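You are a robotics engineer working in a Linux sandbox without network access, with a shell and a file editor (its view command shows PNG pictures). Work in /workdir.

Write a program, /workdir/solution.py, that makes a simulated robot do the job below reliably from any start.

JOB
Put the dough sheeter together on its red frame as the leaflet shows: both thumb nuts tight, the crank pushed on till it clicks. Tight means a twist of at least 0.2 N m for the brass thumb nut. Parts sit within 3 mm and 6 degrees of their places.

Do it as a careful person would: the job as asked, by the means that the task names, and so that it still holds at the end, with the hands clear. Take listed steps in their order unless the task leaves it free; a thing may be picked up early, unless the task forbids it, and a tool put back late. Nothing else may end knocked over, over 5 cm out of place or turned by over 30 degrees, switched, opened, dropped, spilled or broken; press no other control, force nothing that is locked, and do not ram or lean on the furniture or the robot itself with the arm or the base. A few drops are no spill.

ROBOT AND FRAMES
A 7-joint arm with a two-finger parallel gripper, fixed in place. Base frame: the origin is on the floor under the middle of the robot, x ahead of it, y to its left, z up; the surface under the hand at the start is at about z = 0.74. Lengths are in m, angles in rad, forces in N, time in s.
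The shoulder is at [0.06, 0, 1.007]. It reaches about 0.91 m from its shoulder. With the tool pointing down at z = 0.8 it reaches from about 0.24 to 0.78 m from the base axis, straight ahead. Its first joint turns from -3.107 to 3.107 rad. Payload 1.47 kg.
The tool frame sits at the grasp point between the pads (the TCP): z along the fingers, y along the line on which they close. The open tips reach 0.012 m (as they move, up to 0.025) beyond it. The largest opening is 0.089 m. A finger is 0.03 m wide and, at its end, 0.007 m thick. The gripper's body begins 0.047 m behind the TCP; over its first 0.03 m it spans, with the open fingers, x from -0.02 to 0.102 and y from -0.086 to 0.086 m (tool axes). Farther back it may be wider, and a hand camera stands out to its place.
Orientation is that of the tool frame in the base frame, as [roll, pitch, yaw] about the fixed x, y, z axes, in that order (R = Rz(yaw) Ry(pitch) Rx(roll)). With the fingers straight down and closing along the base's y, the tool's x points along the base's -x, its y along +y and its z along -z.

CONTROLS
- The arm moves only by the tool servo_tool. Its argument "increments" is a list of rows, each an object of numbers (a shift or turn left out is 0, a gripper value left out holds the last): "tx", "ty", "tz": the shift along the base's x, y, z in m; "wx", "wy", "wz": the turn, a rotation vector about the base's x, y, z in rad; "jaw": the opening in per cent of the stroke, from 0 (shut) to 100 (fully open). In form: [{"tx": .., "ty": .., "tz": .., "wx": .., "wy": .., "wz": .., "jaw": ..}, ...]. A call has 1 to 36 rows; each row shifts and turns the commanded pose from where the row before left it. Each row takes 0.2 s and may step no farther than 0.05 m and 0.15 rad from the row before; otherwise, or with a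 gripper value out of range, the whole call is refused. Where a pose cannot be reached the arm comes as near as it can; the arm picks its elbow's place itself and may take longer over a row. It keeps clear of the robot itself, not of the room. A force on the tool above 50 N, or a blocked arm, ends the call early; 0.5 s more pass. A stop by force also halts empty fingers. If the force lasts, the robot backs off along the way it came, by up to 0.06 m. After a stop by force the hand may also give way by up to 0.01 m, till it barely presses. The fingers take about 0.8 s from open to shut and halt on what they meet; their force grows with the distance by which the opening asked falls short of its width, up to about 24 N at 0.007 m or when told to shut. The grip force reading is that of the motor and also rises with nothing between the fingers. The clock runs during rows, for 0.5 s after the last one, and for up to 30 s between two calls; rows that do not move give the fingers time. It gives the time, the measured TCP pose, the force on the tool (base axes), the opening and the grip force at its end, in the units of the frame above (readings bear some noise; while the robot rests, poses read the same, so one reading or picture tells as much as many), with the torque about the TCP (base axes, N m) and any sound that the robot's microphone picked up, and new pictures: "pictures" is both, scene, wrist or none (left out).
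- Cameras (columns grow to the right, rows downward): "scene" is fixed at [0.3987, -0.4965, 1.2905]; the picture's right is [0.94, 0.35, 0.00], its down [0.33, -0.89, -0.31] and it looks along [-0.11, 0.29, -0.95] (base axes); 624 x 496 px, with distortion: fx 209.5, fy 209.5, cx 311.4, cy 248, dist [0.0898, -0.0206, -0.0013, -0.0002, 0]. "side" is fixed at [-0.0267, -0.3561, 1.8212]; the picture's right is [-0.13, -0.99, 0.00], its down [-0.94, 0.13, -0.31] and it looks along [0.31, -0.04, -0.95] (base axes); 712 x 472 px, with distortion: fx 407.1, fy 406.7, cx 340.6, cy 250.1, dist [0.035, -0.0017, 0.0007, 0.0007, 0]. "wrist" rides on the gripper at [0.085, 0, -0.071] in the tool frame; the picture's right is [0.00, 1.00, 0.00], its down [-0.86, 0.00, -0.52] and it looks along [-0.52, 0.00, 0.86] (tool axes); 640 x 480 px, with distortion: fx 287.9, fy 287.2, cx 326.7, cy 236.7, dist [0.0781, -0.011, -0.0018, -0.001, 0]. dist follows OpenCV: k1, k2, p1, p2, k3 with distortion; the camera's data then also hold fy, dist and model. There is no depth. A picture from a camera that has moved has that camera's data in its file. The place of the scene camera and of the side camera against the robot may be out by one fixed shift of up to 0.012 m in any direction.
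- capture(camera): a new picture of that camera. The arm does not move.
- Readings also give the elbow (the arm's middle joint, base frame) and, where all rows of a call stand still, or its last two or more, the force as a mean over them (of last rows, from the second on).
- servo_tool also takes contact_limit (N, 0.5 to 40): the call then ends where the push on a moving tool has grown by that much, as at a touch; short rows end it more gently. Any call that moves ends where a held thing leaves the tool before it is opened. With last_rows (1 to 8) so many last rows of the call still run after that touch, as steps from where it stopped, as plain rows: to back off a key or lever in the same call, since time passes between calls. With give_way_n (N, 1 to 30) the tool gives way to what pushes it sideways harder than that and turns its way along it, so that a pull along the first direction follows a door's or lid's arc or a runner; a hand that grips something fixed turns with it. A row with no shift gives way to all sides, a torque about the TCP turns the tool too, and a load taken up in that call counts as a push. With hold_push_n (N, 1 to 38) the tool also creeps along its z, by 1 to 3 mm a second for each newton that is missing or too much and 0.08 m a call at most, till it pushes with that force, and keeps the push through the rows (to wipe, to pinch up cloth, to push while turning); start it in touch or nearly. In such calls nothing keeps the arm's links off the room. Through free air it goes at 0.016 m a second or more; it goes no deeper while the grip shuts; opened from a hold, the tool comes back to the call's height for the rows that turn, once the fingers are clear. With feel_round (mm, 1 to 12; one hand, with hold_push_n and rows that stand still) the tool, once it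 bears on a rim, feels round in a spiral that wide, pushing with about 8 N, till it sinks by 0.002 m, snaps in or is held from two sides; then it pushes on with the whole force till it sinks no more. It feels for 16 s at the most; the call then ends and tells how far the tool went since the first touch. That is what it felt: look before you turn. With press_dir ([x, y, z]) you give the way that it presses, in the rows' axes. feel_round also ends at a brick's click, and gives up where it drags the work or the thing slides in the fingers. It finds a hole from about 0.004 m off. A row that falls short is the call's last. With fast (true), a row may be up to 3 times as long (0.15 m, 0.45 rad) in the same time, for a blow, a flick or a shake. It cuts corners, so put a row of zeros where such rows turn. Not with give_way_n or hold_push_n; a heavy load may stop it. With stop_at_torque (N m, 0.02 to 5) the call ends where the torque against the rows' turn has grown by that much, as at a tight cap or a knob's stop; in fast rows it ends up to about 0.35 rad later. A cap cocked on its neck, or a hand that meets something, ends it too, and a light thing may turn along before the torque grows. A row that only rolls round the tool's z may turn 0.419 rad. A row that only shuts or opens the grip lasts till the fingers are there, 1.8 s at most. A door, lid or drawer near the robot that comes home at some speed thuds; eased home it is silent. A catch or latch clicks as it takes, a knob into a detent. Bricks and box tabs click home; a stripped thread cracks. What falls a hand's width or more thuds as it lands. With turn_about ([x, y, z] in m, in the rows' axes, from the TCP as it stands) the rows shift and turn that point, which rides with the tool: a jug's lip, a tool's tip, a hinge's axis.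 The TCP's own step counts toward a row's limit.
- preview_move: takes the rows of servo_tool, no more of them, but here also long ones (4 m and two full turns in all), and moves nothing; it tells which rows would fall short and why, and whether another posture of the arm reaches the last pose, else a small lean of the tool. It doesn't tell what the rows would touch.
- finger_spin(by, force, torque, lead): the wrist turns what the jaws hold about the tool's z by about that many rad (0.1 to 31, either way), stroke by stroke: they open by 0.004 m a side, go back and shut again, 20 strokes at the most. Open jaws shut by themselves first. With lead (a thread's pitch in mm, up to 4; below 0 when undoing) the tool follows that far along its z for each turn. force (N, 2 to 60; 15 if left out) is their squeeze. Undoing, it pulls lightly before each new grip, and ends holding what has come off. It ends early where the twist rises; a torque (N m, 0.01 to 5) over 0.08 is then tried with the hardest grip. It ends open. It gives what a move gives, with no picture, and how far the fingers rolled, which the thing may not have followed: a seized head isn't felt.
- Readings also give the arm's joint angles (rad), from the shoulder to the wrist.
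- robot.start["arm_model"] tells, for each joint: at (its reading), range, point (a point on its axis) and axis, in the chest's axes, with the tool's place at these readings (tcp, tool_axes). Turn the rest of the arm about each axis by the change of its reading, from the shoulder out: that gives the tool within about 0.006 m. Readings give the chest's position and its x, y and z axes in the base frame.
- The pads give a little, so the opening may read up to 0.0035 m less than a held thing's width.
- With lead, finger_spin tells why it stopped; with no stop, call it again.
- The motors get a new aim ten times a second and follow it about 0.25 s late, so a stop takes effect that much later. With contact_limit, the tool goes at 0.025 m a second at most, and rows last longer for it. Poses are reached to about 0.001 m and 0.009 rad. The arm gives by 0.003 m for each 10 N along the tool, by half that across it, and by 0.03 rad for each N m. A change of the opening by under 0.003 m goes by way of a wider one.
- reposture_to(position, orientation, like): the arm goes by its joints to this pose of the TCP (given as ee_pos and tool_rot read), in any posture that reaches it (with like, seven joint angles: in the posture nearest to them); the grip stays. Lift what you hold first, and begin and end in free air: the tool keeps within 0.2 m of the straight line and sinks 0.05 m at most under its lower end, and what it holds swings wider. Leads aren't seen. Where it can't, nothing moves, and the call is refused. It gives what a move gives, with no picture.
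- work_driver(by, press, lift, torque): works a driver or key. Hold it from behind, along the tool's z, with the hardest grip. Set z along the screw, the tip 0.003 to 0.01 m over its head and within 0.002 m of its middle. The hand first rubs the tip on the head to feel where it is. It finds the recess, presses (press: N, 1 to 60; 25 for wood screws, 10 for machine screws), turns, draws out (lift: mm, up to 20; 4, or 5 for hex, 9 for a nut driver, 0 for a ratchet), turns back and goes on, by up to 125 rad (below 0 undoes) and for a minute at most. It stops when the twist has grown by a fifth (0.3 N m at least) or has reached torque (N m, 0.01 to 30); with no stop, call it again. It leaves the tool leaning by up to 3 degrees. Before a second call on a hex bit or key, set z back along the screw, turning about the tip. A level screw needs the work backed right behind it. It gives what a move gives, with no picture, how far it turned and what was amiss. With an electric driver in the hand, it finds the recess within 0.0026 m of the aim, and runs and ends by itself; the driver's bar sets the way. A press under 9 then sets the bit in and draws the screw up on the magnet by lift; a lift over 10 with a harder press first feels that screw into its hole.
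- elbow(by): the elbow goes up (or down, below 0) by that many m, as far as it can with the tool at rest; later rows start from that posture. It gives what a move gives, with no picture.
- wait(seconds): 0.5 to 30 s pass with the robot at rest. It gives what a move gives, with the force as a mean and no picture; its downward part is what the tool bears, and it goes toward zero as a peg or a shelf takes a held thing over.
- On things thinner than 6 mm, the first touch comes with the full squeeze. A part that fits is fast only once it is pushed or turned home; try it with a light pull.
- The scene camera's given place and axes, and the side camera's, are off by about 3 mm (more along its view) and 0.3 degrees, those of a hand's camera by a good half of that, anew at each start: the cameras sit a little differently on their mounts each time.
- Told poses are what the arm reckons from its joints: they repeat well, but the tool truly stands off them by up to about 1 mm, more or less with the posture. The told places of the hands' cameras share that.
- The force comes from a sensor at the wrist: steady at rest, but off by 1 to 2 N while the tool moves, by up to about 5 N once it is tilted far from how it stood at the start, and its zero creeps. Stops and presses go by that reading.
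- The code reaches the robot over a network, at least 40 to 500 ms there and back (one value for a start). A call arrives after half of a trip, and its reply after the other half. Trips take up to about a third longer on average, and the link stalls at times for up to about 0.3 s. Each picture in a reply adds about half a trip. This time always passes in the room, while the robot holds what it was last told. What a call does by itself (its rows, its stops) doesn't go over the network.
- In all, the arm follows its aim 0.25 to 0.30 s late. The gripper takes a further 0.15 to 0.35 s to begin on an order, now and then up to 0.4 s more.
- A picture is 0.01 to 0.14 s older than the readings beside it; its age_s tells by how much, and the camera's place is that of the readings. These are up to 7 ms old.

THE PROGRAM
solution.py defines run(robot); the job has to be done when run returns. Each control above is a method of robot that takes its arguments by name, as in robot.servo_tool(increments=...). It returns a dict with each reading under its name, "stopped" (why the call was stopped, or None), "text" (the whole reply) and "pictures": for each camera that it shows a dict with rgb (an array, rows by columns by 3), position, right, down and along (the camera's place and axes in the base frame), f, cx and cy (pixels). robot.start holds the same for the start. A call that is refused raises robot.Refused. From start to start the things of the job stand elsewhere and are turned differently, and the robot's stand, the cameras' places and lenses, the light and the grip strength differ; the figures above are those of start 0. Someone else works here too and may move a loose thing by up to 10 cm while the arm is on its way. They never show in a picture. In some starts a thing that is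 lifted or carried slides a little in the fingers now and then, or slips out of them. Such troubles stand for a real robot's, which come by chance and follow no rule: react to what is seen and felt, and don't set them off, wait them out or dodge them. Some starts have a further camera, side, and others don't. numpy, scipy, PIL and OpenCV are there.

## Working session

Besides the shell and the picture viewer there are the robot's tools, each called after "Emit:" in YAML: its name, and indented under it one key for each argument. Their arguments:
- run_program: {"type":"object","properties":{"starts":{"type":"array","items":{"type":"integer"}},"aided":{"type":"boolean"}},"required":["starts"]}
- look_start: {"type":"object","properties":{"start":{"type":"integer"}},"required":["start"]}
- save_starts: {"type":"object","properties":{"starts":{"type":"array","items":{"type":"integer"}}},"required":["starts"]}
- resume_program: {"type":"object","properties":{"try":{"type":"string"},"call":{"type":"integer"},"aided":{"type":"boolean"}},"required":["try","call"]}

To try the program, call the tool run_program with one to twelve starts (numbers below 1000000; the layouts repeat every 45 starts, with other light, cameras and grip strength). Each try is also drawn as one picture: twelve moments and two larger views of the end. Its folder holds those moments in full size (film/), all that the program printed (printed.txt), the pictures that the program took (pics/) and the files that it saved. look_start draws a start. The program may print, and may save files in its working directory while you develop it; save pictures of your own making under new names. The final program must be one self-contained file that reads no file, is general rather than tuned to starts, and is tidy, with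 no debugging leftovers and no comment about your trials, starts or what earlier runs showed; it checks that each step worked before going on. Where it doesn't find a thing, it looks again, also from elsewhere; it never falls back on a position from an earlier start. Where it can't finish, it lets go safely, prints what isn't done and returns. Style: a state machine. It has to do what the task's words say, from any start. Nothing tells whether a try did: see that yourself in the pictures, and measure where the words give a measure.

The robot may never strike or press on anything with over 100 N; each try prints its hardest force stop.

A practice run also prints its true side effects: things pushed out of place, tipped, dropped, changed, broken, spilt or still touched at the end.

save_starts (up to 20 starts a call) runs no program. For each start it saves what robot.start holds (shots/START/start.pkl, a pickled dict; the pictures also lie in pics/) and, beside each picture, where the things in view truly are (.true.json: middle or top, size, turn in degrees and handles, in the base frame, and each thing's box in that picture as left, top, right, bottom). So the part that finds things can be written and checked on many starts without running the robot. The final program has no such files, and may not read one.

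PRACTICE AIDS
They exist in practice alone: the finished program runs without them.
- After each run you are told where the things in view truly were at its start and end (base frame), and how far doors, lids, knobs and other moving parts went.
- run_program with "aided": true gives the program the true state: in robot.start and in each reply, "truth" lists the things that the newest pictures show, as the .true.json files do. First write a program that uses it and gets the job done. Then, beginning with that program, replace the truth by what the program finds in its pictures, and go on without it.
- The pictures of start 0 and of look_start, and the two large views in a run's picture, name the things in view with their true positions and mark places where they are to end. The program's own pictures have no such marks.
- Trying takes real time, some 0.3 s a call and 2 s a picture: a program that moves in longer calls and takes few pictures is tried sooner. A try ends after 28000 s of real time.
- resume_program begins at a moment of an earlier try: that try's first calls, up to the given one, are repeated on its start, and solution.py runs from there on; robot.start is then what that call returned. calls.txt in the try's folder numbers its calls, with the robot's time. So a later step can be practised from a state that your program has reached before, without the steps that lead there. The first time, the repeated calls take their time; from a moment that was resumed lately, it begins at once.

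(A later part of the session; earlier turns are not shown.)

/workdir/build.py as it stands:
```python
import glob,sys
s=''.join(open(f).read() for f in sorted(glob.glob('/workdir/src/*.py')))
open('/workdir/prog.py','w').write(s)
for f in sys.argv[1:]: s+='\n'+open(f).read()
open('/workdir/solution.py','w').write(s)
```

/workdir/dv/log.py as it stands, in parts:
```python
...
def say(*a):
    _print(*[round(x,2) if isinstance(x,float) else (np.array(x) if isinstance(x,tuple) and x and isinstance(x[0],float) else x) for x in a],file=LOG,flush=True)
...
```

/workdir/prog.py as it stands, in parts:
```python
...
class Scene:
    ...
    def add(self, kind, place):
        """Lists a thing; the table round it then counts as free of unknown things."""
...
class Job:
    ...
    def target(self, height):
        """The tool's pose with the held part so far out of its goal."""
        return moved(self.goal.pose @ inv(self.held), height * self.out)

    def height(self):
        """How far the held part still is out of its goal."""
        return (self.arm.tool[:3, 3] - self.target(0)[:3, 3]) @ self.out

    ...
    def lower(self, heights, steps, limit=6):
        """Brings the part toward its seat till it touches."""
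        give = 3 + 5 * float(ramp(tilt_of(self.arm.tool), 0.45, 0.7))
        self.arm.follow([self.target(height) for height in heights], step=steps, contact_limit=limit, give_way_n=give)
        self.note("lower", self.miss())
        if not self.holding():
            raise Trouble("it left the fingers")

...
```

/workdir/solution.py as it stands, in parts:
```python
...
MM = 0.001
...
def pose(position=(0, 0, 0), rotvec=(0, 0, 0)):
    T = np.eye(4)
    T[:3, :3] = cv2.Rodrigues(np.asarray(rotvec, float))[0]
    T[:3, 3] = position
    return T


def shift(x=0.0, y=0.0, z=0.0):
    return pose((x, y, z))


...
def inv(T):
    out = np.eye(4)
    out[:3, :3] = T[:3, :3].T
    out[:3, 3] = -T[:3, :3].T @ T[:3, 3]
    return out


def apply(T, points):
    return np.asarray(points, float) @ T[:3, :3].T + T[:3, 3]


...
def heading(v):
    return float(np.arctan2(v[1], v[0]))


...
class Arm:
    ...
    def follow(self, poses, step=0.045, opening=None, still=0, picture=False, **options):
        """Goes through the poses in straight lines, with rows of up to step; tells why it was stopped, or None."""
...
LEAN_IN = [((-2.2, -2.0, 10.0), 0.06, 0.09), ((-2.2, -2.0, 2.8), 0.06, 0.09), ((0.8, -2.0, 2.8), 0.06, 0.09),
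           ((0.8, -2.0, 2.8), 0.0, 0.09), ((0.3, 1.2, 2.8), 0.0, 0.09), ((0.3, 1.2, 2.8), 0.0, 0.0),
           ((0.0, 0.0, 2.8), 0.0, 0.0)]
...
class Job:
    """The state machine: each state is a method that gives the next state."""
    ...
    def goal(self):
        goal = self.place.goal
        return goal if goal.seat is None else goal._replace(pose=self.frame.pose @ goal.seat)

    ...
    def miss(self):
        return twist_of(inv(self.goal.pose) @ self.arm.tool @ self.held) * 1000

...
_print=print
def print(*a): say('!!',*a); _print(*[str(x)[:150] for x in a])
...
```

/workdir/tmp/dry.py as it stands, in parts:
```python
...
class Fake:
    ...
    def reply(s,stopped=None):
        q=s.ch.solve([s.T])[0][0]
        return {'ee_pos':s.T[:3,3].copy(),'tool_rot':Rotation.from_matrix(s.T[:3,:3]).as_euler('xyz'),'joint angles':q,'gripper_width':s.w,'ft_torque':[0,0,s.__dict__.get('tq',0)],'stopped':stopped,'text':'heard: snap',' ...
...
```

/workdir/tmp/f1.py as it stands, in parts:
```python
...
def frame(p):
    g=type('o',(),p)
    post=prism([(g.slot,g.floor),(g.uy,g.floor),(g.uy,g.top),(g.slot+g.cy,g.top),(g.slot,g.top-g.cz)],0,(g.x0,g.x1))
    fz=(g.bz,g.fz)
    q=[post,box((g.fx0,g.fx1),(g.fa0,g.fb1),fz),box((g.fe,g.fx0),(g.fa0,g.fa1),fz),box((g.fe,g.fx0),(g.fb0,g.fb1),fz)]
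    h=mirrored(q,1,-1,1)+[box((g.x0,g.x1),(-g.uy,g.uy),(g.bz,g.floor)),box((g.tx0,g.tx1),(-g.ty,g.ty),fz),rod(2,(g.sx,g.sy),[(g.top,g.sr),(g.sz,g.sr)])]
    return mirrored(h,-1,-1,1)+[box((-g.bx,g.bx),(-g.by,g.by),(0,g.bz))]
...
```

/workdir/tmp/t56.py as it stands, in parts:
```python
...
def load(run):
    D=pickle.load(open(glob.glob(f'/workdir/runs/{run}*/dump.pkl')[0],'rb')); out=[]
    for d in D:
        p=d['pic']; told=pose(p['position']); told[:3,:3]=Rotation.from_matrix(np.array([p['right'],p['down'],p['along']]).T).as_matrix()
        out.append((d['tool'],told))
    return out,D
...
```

View /workdir/tmp/a.png

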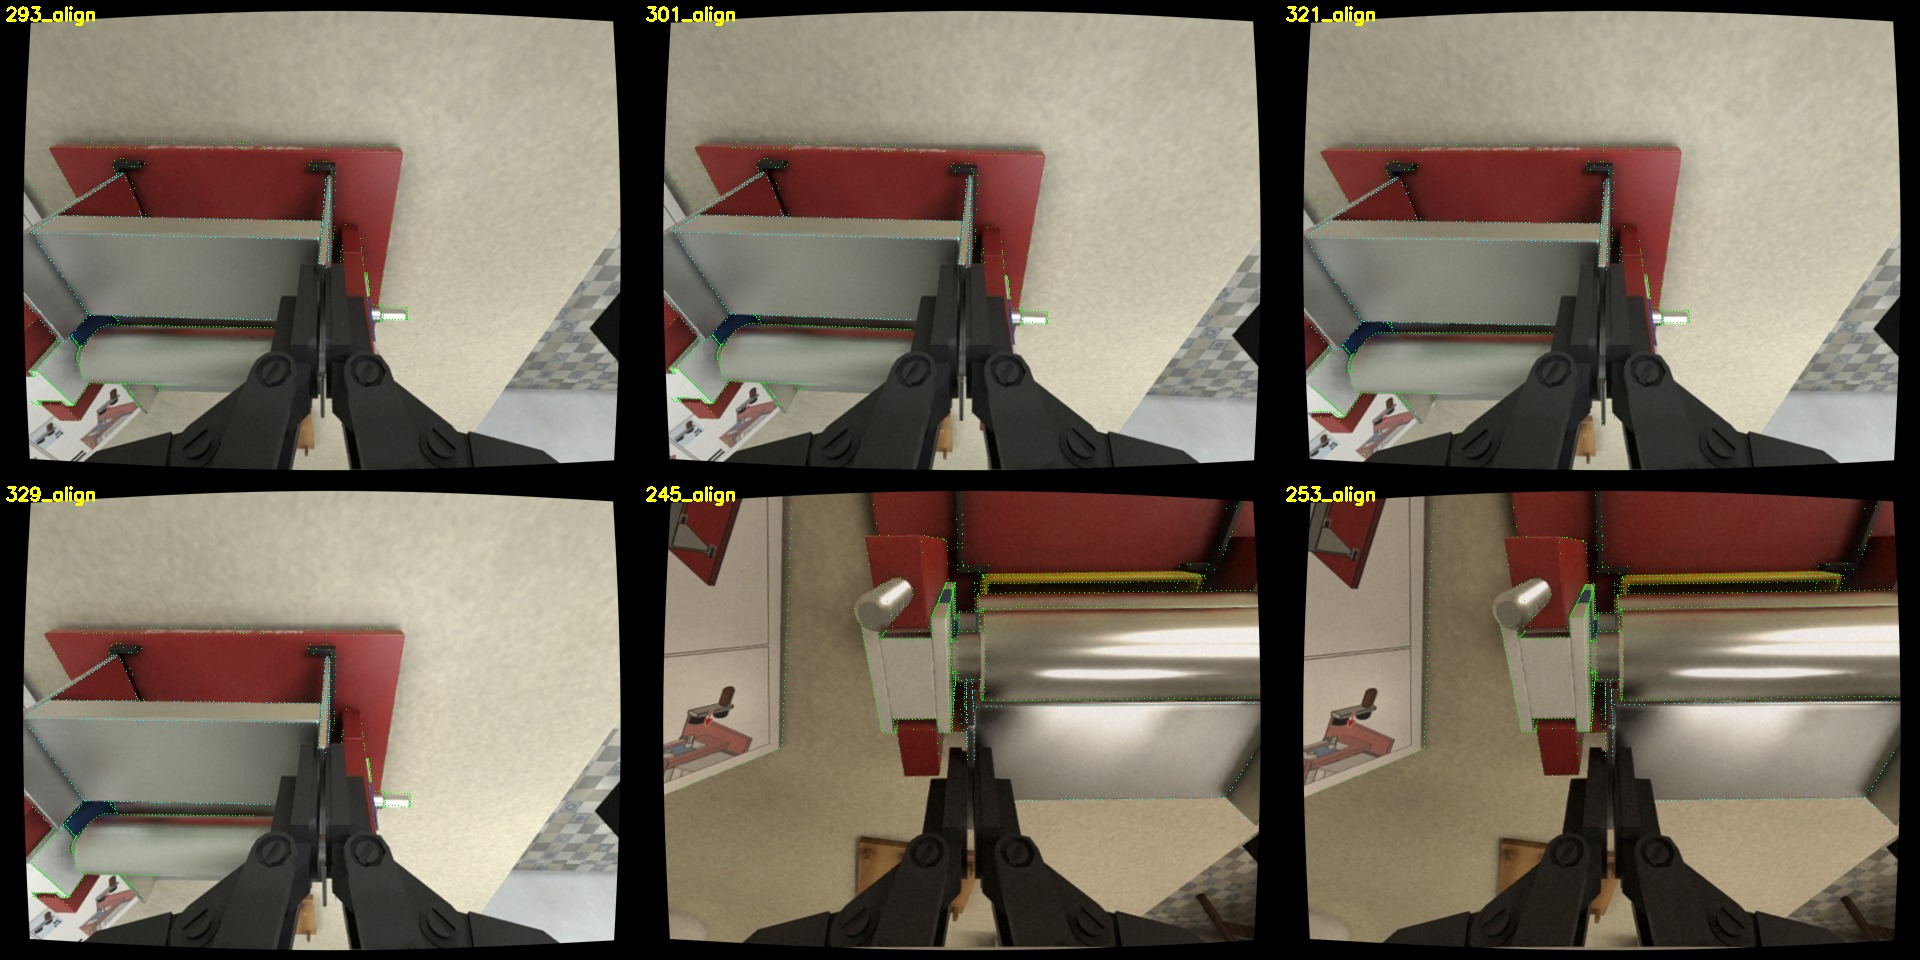

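```bash
cd /workdir; cat res.py; ls runs/039_start51/st_* runs/039_start48/st_* | tr '\n' ' '; python3 -c "
import json,glob
print([t for t in json.load(open(glob.glob('shots/2/pics/*side.true.json')[0]))['things'] if 'feed' in t['name']][:1])"; sed -n 292,296p runs/039_start51/calls.txt | cut -c1-200
cat > dv/t39.py <<'EOF'
def truth_now(job,tag):
    job.arm.follow([],still=1,picture=True)
    for t in job.arm.reply.get('truth',[]):
        if 'feed' in t['name'] or 'frame' in t['name']:
            c=apply(inv(job.goal.pose),np.array(t['centre']))
            if np.linalg.norm(c)<0.12: _print(tag,t['name'],c*1000,t.get('yaw'),t.get('tilt'),np.array(t.get('size'))*1000)
    P=job.arm.tool@job.held
    _print(tag,'belief',apply(inv(job.goal.pose)@P,job.part.shape.middle)*1000,round(np.degrees(heading(P[:3,0])),2),job.miss(),'frame',apply(inv(job.goal.pose),job.frame.middle)*1000,round(np.degrees(heading(job.frame.pose[:3,0])),2),'F',job.arm.reply['wrist_force'])
def probe(self):
    truth_now(self,'start')
    tool=inv(self.held)
    near, outer = np.sign(tool[0, 3]) or 1.0, -np.sign((inv(self.goal.pose) @ self.frame.pose)[1, 3])
    _print('near',near,'outer',outer)
    corner = shift(*self.part.shape.high[:2] * [near, outer])
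    for i,(offset, along, across) in enumerate(LEAN_IN):
        s=self.arm.follow([self.goal.pose @ corner @ pose(np.multiply(offset, MM) * [near, outer, 1],(-outer * across, near * along, 0)) @ inv(self.held @ corner)], step=0.002, contact_limit=8)
        truth_now(self,f'w{i} {s}')
    return None
Job.probe=probe
EOF
python3 res.py runs/039_start51 294 probe dv/t39.py; tail -c 300 solution.py
```

```text
# res.py RUN CALL [STATE] [extra dev files]: builds solution.py that resumes from a saved state
import sys,pickle,base64,zlib,subprocess
run,call=sys.argv[1:3]; rest=sys.argv[3:]
state=[a for a in rest if not a.endswith('.py')]; files=[a for a in rest if a.endswith('.py')]
d=pickle.load(open(f'/workdir/runs/{run}/st_{call}.pkl','rb')); d['model']=pickle.load(open('/workdir/shots/0/start.pkl','rb'))['arm_model']
open('/workdir/tmp/frozen.py','w').write(f"import pickle,base64,zlib\nFROZEN=pickle.loads(zlib.decompress(base64.b64decode({base64.b64encode(zlib.compress(pickle.dumps(d)))!r})))\nCALL0={call}\nSTATE={state[0] if state else None!r}\n")
subprocess.run(['python3','/workdir/build.py','/workdir/tmp/frozen.py',*files,'/workdir/dv/log.py']); print(d['state'])
runs/039_start48/st_108.pkl runs/039_start48/st_114.pkl runs/039_start48/st_123.pkl runs/039_start48/st_129.pkl runs/039_start48/st_136.pkl runs/039_start48/st_150.pkl runs/039_start48/st_159.pkl runs/039_start48/st_168.pkl runs/039_start48/st_180.pkl runs/039_start48/st_189.pkl runs/039_start48/st_195.pkl runs/039_start48/st_204.pkl runs/039_start48/st_210.pkl runs/039_start48/st_219.pkl runs/039_start48/st_225.pkl runs/039_start48/st_237.pkl runs/039_start48/st_246.pkl runs/039_start48/st_254.pkl runs/039_start48/st_265.pkl runs/039_start48/st_274.pkl runs/039_start48/st_281.pkl runs/039_start48/st_29.pkl runs/039_start48/st_291.pkl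 runs/039_start48/st_298.pkl runs/039_start48/st_301.pkl runs/039_start48/st_314.pkl runs/039_start48/st_323.pkl runs/039_start48/st_329.pkl runs/039_start48/st_40.pkl runs/039_start48/st_49.pkl runs/039_start48/st_56.pkl runs/039_start48/st_65.pkl runs/039_start48/st_71.pkl runs/039_start48/st_80.pkl runs/039_start48/st_86.pkl runs/039_start48/st_99.pkl runs/039_start51/st_104.pkl runs/039_start51/st_114.pkl runs/039_start51/st_120.pkl runs/039_start51/st_132.pkl runs/039_start51/st_145.pkl runs/039_start51/st_157.pkl runs/039_start51/st_166.pkl runs/039_start51/st_172.pkl runs/039_start51/st_186.pkl runs/039_start51/st_195.pkl runs/039_start51/st_201.pkl runs/039_start51/st_210.pkl runs/039_start51/st_216.pkl runs/039_start51/st_228.pkl runs/039_start51/st_240.pkl runs/039_start51/st_251.pkl runs/039_start51/st_257.pkl runs/039_start51/st_266.pkl runs/039_start51/st_273.pkl runs/039_start51/st_285.pkl runs/039_start51/st_29.pkl runs/039_start51/st_294.pkl runs/039_start51/st_302.pkl runs/039_start51/st_313.pkl runs/039_start51/st_322.pkl runs/039_start51/st_330.pkl runs/039_start51/st_337.pkl runs/039_start51/st_340.pkl runs/039_start51/st_352.pkl runs/039_start51/st_361.pkl runs/039_start51/st_367.pkl runs/039_start51/st_38.pkl runs/039_start51/st_45.pkl runs/039_start51/st_54.pkl runs/039_start51/st_60.pkl runs/039_start51/st_70.pkl runs/039_start51/st_76.pkl runs/039_start51/st_89.pkl runs/039_start51/st_98.pkl [{'name': 'feed table', 'centre': [0.355, 0.203, 0.781], 'size': [0.13, 0.054, 0.082], 'yaw': -75.0, 'tilt': 0, 'foot_top_z': [0.74, 0.822], 'box': [216, 362, 295, 439]}]
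292 937.3 s servo_tool
293 944.9 s servo_tool
294 947.0 s servo_tool
295 952.3 s servo_tool
296 954.0 s servo_tool
 break
    except Exception:
        say(traceback.format_exc()); print(traceback.format_exc()[-100:])
        if SHOTS and job.scene: draw(job,SHOTS[-1],f'{SHOTS[-1].call:03d}_error')
    pickle.dump(DUMP,open('dump.pkl','wb'))
    print('left:',[(s.kind.name,len(s.seats)) for s in job.steps][:2])Traceback (most recent call last):
  File "/workdir/res.py", line 5, in <module>
    d=pickle.load(open(f'/workdir/runs/{run}/st_{call}.pkl','rb')); d['model']=pickle.load(open('/workdir/shots/0/start.pkl','rb'))['arm_model']
                  ~~~~^^^^^^^^^^^^^^^^^^^^^^^^^^^^^^^^^^^^^^^^^^^
FileNotFoundError: [Errno 2] No such file or directory: '/workdir/runs/runs/039_start51/st_294.pkl'
```

```bash
cd /workdir; cat > dv/t39.py <<'EOF'
def truth_now(job,tag):
    job.arm.follow([],still=1,picture=True)
    P=job.arm.tool@job.held; G=inv(job.goal.pose)
    for t in job.arm.reply.get('truth',[]):
        c=np.array(t['centre'])
        if 'feed' in t['name'] and np.linalg.norm(apply(G,c))<0.09:
            say(tag,'true-belief',G[:3,:3]@(c-apply(P,job.part.shape.middle))*1000,t.get('yaw'),t.get('tilt'),round(np.degrees(heading(P[:3,0])),2),job.miss())
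        if 'frame' in t['name'] and tag=='start': say('frame true-belief',G[:3,:3]@(c-job.frame.middle)*1000,t['yaw'],np.degrees(heading(job.frame.pose[:3,0])))
def probe(self):
    truth_now(self,'start')
    tool=inv(self.held)
    near, outer = np.sign(tool[0, 3]) or 1.0, -np.sign((inv(self.goal.pose) @ self.frame.pose)[1, 3])
    say('near',near,'outer',outer)
    corner = shift(*self.part.shape.high[:2] * [near, outer])
    for n,aim in enumerate([(0,0,0),(1,0,0),(0,1.5,0),(-1,0,0),(0,-1.5,0),(1,1.5,0),(0,0,0)]):
        way=[self.goal.pose @ corner @ pose(np.add(offset,aim)*MM * [near, outer, 1],(-outer * across, near * along, 0)) @ inv(self.held @ corner) for offset, along, across in LEAN_IN]
        if n==0:
            for i,w in enumerate(way):
                self.arm.follow([w], step=0.002, contact_limit=8); truth_now(self,f'w{i}')
        else: self.arm.follow(way, step=0.002, contact_limit=8)
        h=self.height(); self.lower([-0.003],0.001); say('AIM',aim,h*1000,self.height()*1000)
        self.arm.follow([self.target(0.012)],step=0.003); truth_now(self,'up')
    return None
Job.probe=probe
EOF
python3 res.py 039_start51 294 probe dv/t39.py
```

```text
lean_in
```

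Emit:
resume_program:
  try: "039_start51"
  call: 294
  aided: true

```text
start 51: the program ran to its end; ended at 1024 s after 42 calls; force stops 0; side effects: sheeter table is still touched; picture: runs/040_start51/film.png
truly, at the start (base frame, m): sheeter frame middle [0.575, 0.045, 0.81], turned -180.0 degrees; crumb tray middle [0.487, -0.131, 0.749], turned 174.0 degrees; long drive roller middle [0.559, 0.371, 0.763], turned 1.0 degrees; short roller middle [0.631, 0.383, 0.763], turned 1.0 degrees; white bearing block middle [0.505, -0.272, 0.75], turned 89.0 degrees; white bearing block middle [0.443, -0.2, 0.75], turned -91.0 degrees; blue gap block middle [0.448, -0.376, 0.756], turned 25.0 degrees; feed table middle [0.409, 0.231, 0.781], turned -82.0 degrees; white bearing block middle [0.346, 0.029, 0.75], turned 168.0 degrees; white bearing block middle [0.395, -0.32, 0.75], turned -80.0 degrees; blue gap block middle [0.452, -0.449, 0.756], turned -99.0 degrees; feed table middle [0.43, 0.434, 0.781], turned 142.0 degrees; top bridge middle [0.636, -0.353, 0.755], turned -1.0 degrees; brass thumb nut middle [0.584, -0.262, 0.748], turned -68.0 degrees; brass thumb nut middle [0.832, -0.221, 0.748], turned 134.0 degrees; crank middle [0.344, -0.227, 0.771], turned 83.0 degrees
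truly, at the end (base frame, m): sheeter frame middle [0.575, 0.045, 0.81], turned -180.0 degrees; crumb tray middle [0.575, 0.045, 0.761], turned -180.0 degrees; long drive roller middle [0.565, 0.045, 0.804], turned -90.0 degrees; short roller middle [0.575, 0.044, 0.835], turned -90.0 degrees; white bearing block middle [0.655, 0.044, 0.794], turned 180.0 degrees; white bearing block middle [0.495, 0.044, 0.845], turned 0.0 degrees; blue gap block middle [0.655, 0.045, 0.82], turned -180.0 degrees; feed table middle [0.574, -0.007, 0.809], turned -179.0 degrees; white bearing block middle [0.495, 0.044, 0.794], turned 0.0 degrees; white bearing block middle [0.655, 0.044, 0.845], turned 1.0 degrees; blue gap block middle [0.495, 0.045, 0.82], turned 180.0 degrees; feed table middle [0.575, 0.094, 0.793], turned -180.0 degrees; top bridge middle [0.636, -0.353, 0.755], turned -1.0 degrees; brass thumb nut middle [0.584, -0.261, 0.748], turned -68.0 degrees; brass thumb nut middle [0.832, -0.221, 0.748], turned 134.0 degrees; crank middle [0.344, -0.227, 0.771], turned 83.0 degrees
left: [('feed table', 1), ('top bridge', 1)]
```

```bash
cd /workdir; sed -E 's/ +/ /g; s/q357.*el [0-9.]+//' runs/040_start51/log.txt | cut -c1-170 | grep -vE "servo1 \[|lower"
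```

```text
== probe feed table cpu0 MB97
frame true-belief [-0.13 -1.25 0.38] -180.0 -179.93
start true-belief [1.7 1.4 1.22] -179.0 2 179.85 [ 0.37 -0.99 12.01 -5.86 -3.28 -3.9 ]
near 1.0 outer 1.0
 #296 t949.6 servo5 {'contact_limit': 8} [506.8 -23.6 864.1] F [-0.2 -0.5 -2. ] M [ 0.08 0.07 -0.01] w3.1  
w0 true-belief [1.75 1.32 1.12] -179.0 6 179.8 [ -2.13 -1.32 15.33 -88.75 56.09 -2.26]
 #298 t952.1 servo4 {'contact_limit': 8} [506.9 -23.4 859.6] F [-0.5 -0.3 2.1] M [0.1 0.06 0. ] w3.1  
w1 true-belief [1.89 1.78 0.11] -179.0 5 -179.62 [ -2.51 -1.65 11.35 -85.19 62.66 8.09]
 #300 t954.1 servo2 {'contact_limit': 8} [503.8 -24.2 859.3] F [ 0.2 -0.7 4.9] M [ 0.06 -0.04 0. ] w3.1  
w2 true-belief [0.19 1.89 3.09] -180.0 7 179.81 [ 0.04 -1.06 11.41 -92.96 65.86 -1.48]
 #302 t956.6 servo4 {'contact_limit': 8} [510.3 -23.7 859.4] F [-0.4 -0.4 8.3] M [-0.01 0. -0.02] w3.1  
w3 true-belief [0.65 1.35 2.17] -179.0 5 179.96 [ -0.91 -1.23 7.22 -85.96 4.63 -1.64]
 #304 t958.6 servo2 {'contact_limit': 8} [510.6 -24.3 859.4] F [-0.1 1.8 11.5] M [ 0.16 -0.09 -0.02] w3.1  
w4 true-belief [1.13 2.39 2.26] -179.0 5 -179.77 [ -0.21 -1.73 7.17 -96.9 0.31 2.79]
 #306 t961.1 servo4 {'contact_limit': 8} [510.8 -16.9 858.1] F [-0.3 3.1 13.4] M [0.27 0.01 0.19] w3.1  
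w5 true-belief [0.55 1.42 2.57] -179.0 1 -179.78 [-0.77 -0.02 4.66 -5.94 3.68 2.63]
 #308 t962.9 servo1 {'contact_limit': 8} [511.1 -16.1 858.1] F [-0.6 3.1 15.5] M [0.2 0.03 0.19] w3.1  
w6 true-belief [0.75 1.5 2.8 ] -179.0 0 -179.83 [-0.9 0.36 4.43 5.09 1.85 1.76]
 #310 t965.7 servo8 {'contact_limit': 6, 'give_way_n': 3.0} [511.2 -16.2 857.2] F [-0.3 -0.1 -1.5] M [0.16 0.11 0.06] w3.1  stopped in row 6: TOUCH
AIM (0, 0, 0) 4.36 3.46
 #311 t967.0 servo3 [511.2 -16.7 865.8] F [-0.5 -0.6 -1.7] M [ 0.09 0.03 -0.02] w3.1  
up true-belief [0.92 1.46 3.07] -179.0 1 -179.89 [-1.1 0.11 12.16 -1.93 2.75 0.69]
 #313 t973.3 servo23 {'contact_limit': 8} [509. -16. 857.3] F [-0.8 0.3 0.2] M [ 0.04 -0.02 0.11] w3.1  
 #314 t974.7 servo7 {'contact_limit': 6, 'give_way_n': 3.0} [509.5 -15.8 857.3] F [-0.3 0.1 0.3] M [0.06 0.03 0.08] w3.1  stopped in row 4: TOUCH
AIM (1, 0, 0) 3.56 3.56
 #315 t976.0 servo3 [510.2 -16.7 864.9] F [-0.5 -0.6 -1.7] M [ 0.09 0.04 -0.02] w3.1  
up true-belief [1.31 1.66 2.46] -179.0 1 179.93 [-0.54 0.12 11.78 3.06 3.81 -2.37]
 #317 t982.2 servo23 {'contact_limit': 8} [510.4 -18.2 857.4] F [-0.7 1. 0.3] M [0.19 0.06 0.22] w3.1  
 #318 t983.9 servo7 {'contact_limit': 6, 'give_way_n': 3.0} [511.1 -17.6 857.3] F [-0.5 0.4 0.5] M [0.1 0.04 0.06] w3.1  stopped in row 5: TOUCH
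AIM (0, 1.5, 0) 3.66 3.56
 #319 t985.1 servo3 [511.1 -15.9 865.5] F [-0.5 -0.2 -1.9] M [ 0.04 0.03 -0.02] w3.1  
up true-belief [1.52 0.77 2.74] -179.0 1 -179.87 [-0.5 0.01 11.49 3.14 -2.17 1.01]
 #321 t991.4 servo23 {'contact_limit': 8} [511.2 -16.4 857.2] F [-0.2 -0.9 0.2] M [-0.01 0.07 -0.03] w3.1  
 #322 t992.9 servo7 {'contact_limit': 6, 'give_way_n': 3.0} [511.4 -16.5 857.2] F [ 0.4 -0.9 -0.1] M [0.06 0.07 0. ] w3.1  stopped in row 5: TOUCH
AIM (-1, 0, 0) 3.46 3.46
 #323 t994.2 servo3 [509.9 -16.2 864.8] F [-0.1 -0.3 -1.6] M [ 0.06 0.1 -0.01] w3.1  
up true-belief [0.71 1.56 3.91] -179.0 0 179.93 [ 0.07 0.01 11.32 -1.94 3.75 -2.37]
 #325 t1000.2 servo22 {'contact_limit': 8} [511. -14.5 857.4] F [ 0. -0.6 -1.6] M [ 0.09 0.1 -0.01] w3.1  
 #326 t1002.2 servo7 {'contact_limit': 6, 'give_way_n': 3.0} [509. -15.3 852.8] F [-0.6 0. -0.6] M [0.18 0.03 0.01] w2.9  stopped in row 7: TOUCH
AIM (0, -1.5, 0) 3.66 -0.94
 #327 t1003.9 servo5 [510.6 -15.9 865.7] F [-0.1 -0.4 -1.6] M [ 0.06 0.1 -0.01] w3.1  
up true-belief [0.87 1.15 3.43] -179.0 1 -179.75 [ 0.24 -0.53 11.8 -0.82 -4.23 3.15]
 #329 t1010.3 servo24 {'contact_limit': 8} [508.8 -17.9 857.4] F [-0.4 -1.2 0.4] M [ 0.02 0. -0.01] w3.1  
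 #330 t1011.8 servo8 {'contact_limit': 6, 'give_way_n': 3.0} [509.8 -17.4 857.3] F [ 0. -0.4 -0.5] M [0.05 0. 0. ] w3.1  stopped in row 5: TOUCH
AIM (1, 1.5, 0) 3.66 3.56
 #331 t1013.1 servo3 [510.6 -16.7 865.6] F [-0.5 -0.1 -1.7] M [ 0.02 0.03 -0.02] w3.1  
up true-belief [1.25 0.41 3.58] -179.0 1 179.72 [-0.27 1.36 11.65 3.12 -1.19 -6.06]
 #333 t1019.2 servo22 {'contact_limit': 8} [510.1 -16.5 856.6] F [ 0.2 0.9 -1. ] M [ 0.2 -0.03 -0.04] w3.1  
 #334 t1021.0 servo6 {'contact_limit': 6, 'give_way_n': 3.0} [510. -15.2 850.4] F [ 0.3 -0.7 -1.2] M [-0.01 -0.02 -0.12] w3.1  
AIM (0, 0, 0) 2.86 -3.34
 #335 t1022.9 servo6 [510.7 -16.8 866.2] F [-0.6 -0.6 -1.5] M [ 0.09 0.02 -0.02] w3.1  
up true-belief [0.81 0.63 4.16] -179.0 1 -179.64 [ 0.26 -0.06 12.07 -1.83 -3.24 5.08]
!! left: [('feed table', 1), ('top bridge', 1)]
```

```bash
cd /workdir; ls; wc -l src/*.py; cat build.py; cat dv/log.py
```

```text
__pycache__
build.py
dev.py
dv
ed.py
geo.py
lg.py
log.txt
m.py
pics
prog.py
res.py
runs
shots
solution.py
src
src_bak_024
src_bak_033
src_bak_034
src_bak_038
start0
tmp
    91 src/a_head.py
   113 src/b_shape.py
    95 src/c_models.py
   311 src/d_vision.py
   330 src/e_scene.py
   191 src/f_arm.py
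   282 src/g_plan.py
   684 src/h_job.py
  2097 total
import glob,sys
s=''.join(open(f).read() for f in sorted(glob.glob('/workdir/src/*.py')))
open('/workdir/prog.py','w').write(s)
for f in sys.argv[1:]: s+='\n'+open(f).read()
open('/workdir/solution.py','w').write(s)
import pickle,time,traceback
np.set_printoptions(precision=2,suppress=True,linewidth=200)
LOG=open('log.txt','w')
def say(*a):
    _print(*[round(x,2) if isinstance(x,float) else (np.array(x) if isinstance(x,tuple) and x and isinstance(x[0],float) else x) for x in a],file=LOG,flush=True)
DUMP=[]; CALLS=[0]; SHOTS=[]
class Spy:
    def __init__(s,r): s.r=r; s.start=r.start; s.Refused=r.Refused
    def __getattr__(s,n):
        def call(**k):
            r=getattr(s.r,n)(**k); CALLS[0]+=1
            rows=k.get('increments',[]); o={a:b for a,b in k.items() if a not in('increments','pictures','position','orientation','like')}
            if 'ee_pos' in r:
                extra=[l for l in r['text'].split('\n') if l.split(':')[0] not in ('t','ee_pos','tool_rot','wrist_force','mean force','ft_torque','gripper_width','finger_force','joint angles','elbow','chest position','chest axes',"joints allow a turn about the tool's z of")]
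                say(f"   #{CALLS[0]} t{r['t']} {n[:5]}{len(rows)}",o or '',np.array(r['ee_pos'])*1000,'F',np.array(r['wrist_force']),'M',np.array(r['ft_torque']),f"w{r['gripper_width']*1000:.1f}",'q357',np.array(r['joint angles'])[2::2],'el',round(r['elbow'][2],2),'PIC' if r['pictures'] else '',' | '.join(extra).replace('the force on the tool changed by as much as was asked; the commanded pose now lies on the row\'s line, as far along as the tool got','TOUCH')[:400])
            return r
        return call
Job.note=lambda self,*a: say('  ',*a)
_view=Arm.view
def view(self):
    v=_view(self); v.call=CALLS[0]; SHOTS.append(v)
    DUMP.append(dict(call=v.call,pic=self.reply['pictures']['wrist'],tool=self.tool,opening=self.opening)); return v
Arm.view=view
def draw(job,v,name):
    im=np.clip(v.image,0,255).astype(np.uint8)
    for t in job.scene.things:
        if t.kind in (LEAFLET,TIN) or v.covers(t.middle,t.shape.radius) or t is job.part:
            for p in v.outline(t.shape,t.pose,job.scene.blockers(t),500)[1]: im[int(p[1]+.5),int(p[0]+.5)]=(0,255,255) if t is job.part else (0,255,0)
    cv2.putText(im,name,(5,20),0,0.6,(255,255,0),2); cv2.imwrite(f'v_{name}.jpg',im[...,::-1],[1,92])
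STOP=globals().get('STOP')
KINDS={k.name:k for k in (FRAME,LEAFLET,REST,TIN,TRAY,WHITE,BLUE,DRIVE,IDLER,FEED,BRIDGE,NUT,CRANK)}
def plain(x):
    if hasattr(x,'_fields'): return (type(x).__name__,[plain(y) for y in x])
    return x
def named(x):
    if isinstance(x,tuple): return globals()[x[0]](*[named(y) for y in x[1]])
    return x
def freeze(job,state):
    th=job.scene.things
    return dict(state=state and state.__name__,things=[(t.kind.name,t.pose,t.seat) for t in th],part=th.index(job.part) if job.part in th else None,chroma=job.scene.chroma,top=np.packbits(job.scene.top),bare=np.packbits(job.scene.bare),
        steps=[s.seats for s in job.steps],plan=plain(job.plan),place=plain(job.place),held=job.held,err=job.arm.camera_error,bias=job.arm.bias,chain=job.arm.chain.__dict__)
def thaw(job,d):
    sc=job.scene=Scene.__new__(Scene); sc.log=[]; sc.things=[]; sc.chroma=d['chroma']; sc.top=np.unpackbits(d['top']).reshape(MAP_SIZE[::-1])
    sc.bare=np.unpackbits(d.get('bare',d['top'])).reshape(MAP_SIZE[::-1]); job.frame_seen=True
    for n,p,s in d['things']: sc.add(KINDS[n],p).seat=s
    job.arm.chain.__dict__.update(d['chain']); job.arm.bias=d.get('bias',np.eye(4))
    job.frame=sc.things[0]; job.planner=Planner(job.arm.chain,sc); job.part=sc.things[d['part']] if d['part'] is not None else None
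    job.steps=job.steps[-len(d['steps']):]
    for s,seats in zip(job.steps,d['steps']): s.seats=seats
    job.plan,job.place,job.held,job.arm.camera_error=named(d['plan']),named(d['place']),d['held'],d['err']
    return getattr(job,globals().get('STATE') or d['state'])
_print=print
def print(*a): say('!!',*a); _print(*[str(x)[:150] for x in a])
def run(robot):
    if 'FROZEN' in globals() and 'arm_model' not in robot.start: robot.start['arm_model']=FROZEN['model']
    job=Job(Spy(robot)); state=thaw(job,FROZEN) if 'FROZEN' in globals() else job.survey; CALLS[0]=globals().get('CALL0',0); t0=time.process_time()
    try:
        while state:
            name=state.__name__
            say(f'== {name} {job.step.kind.name if job.steps else ""} cpu{time.process_time()-t0:.0f} MB{__import__("resource").getrusage(0).ru_maxrss//1024}')
            state=job.advance(state) if hasattr(job,'advance') else state()
            if name=='survey':
                say('cam',twist_of(job.arm.camera_error)*1000,' '.join(f"{k.name.replace(' ','')[:5]}{r[0]*100:.0f}" for k,r in job.scene.log))
            if name in('choose','approach') and job.plan:
                p=job.plan; say(f'   plan {p.cost:.1f} grasp {p.grasp.cost:.1f} pick {p.pick.cost:.1f} tilt {np.degrees(tilt_of(p.pick.tool)):.0f} open {p.pick.opening*1000:.0f} place {p.place.cost:.1f} tilt {np.degrees(tilt_of(p.place.tool)):.0f}')
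            if name in ('choose','align') and job.plan: pickle.dump(freeze(job,state),open(f'st_{CALLS[0]}.pkl','wb'))
            if SHOTS and job.scene:
                for v in (SHOTS if name in('survey','find','review') else SHOTS[-1:]): draw(job,v,f'{v.call:03d}_{name}')
                SHOTS.clear()
                DUMP[-1].update(state=name,err=job.arm.camera_error,things=[(t.kind.name,t.pose,t.seat,t is job.part) for t in job.scene.things],held=job.held,grasp=job.plan and tuple(job.plan.grasp))
            if STOP and STOP(job,state) or job.setbacks>globals().get('SB',7): break
    except Exception:
        say(traceback.format_exc()); print(traceback.format_exc()[-100:])
        if SHOTS and job.scene: draw(job,SHOTS[-1],f'{SHOTS[-1].call:03d}_error')
    pickle.dump(DUMP,open('dump.pkl','wb'))
    print('left:',[(s.kind.name,len(s.seats)) for s in job.steps][:2])
```

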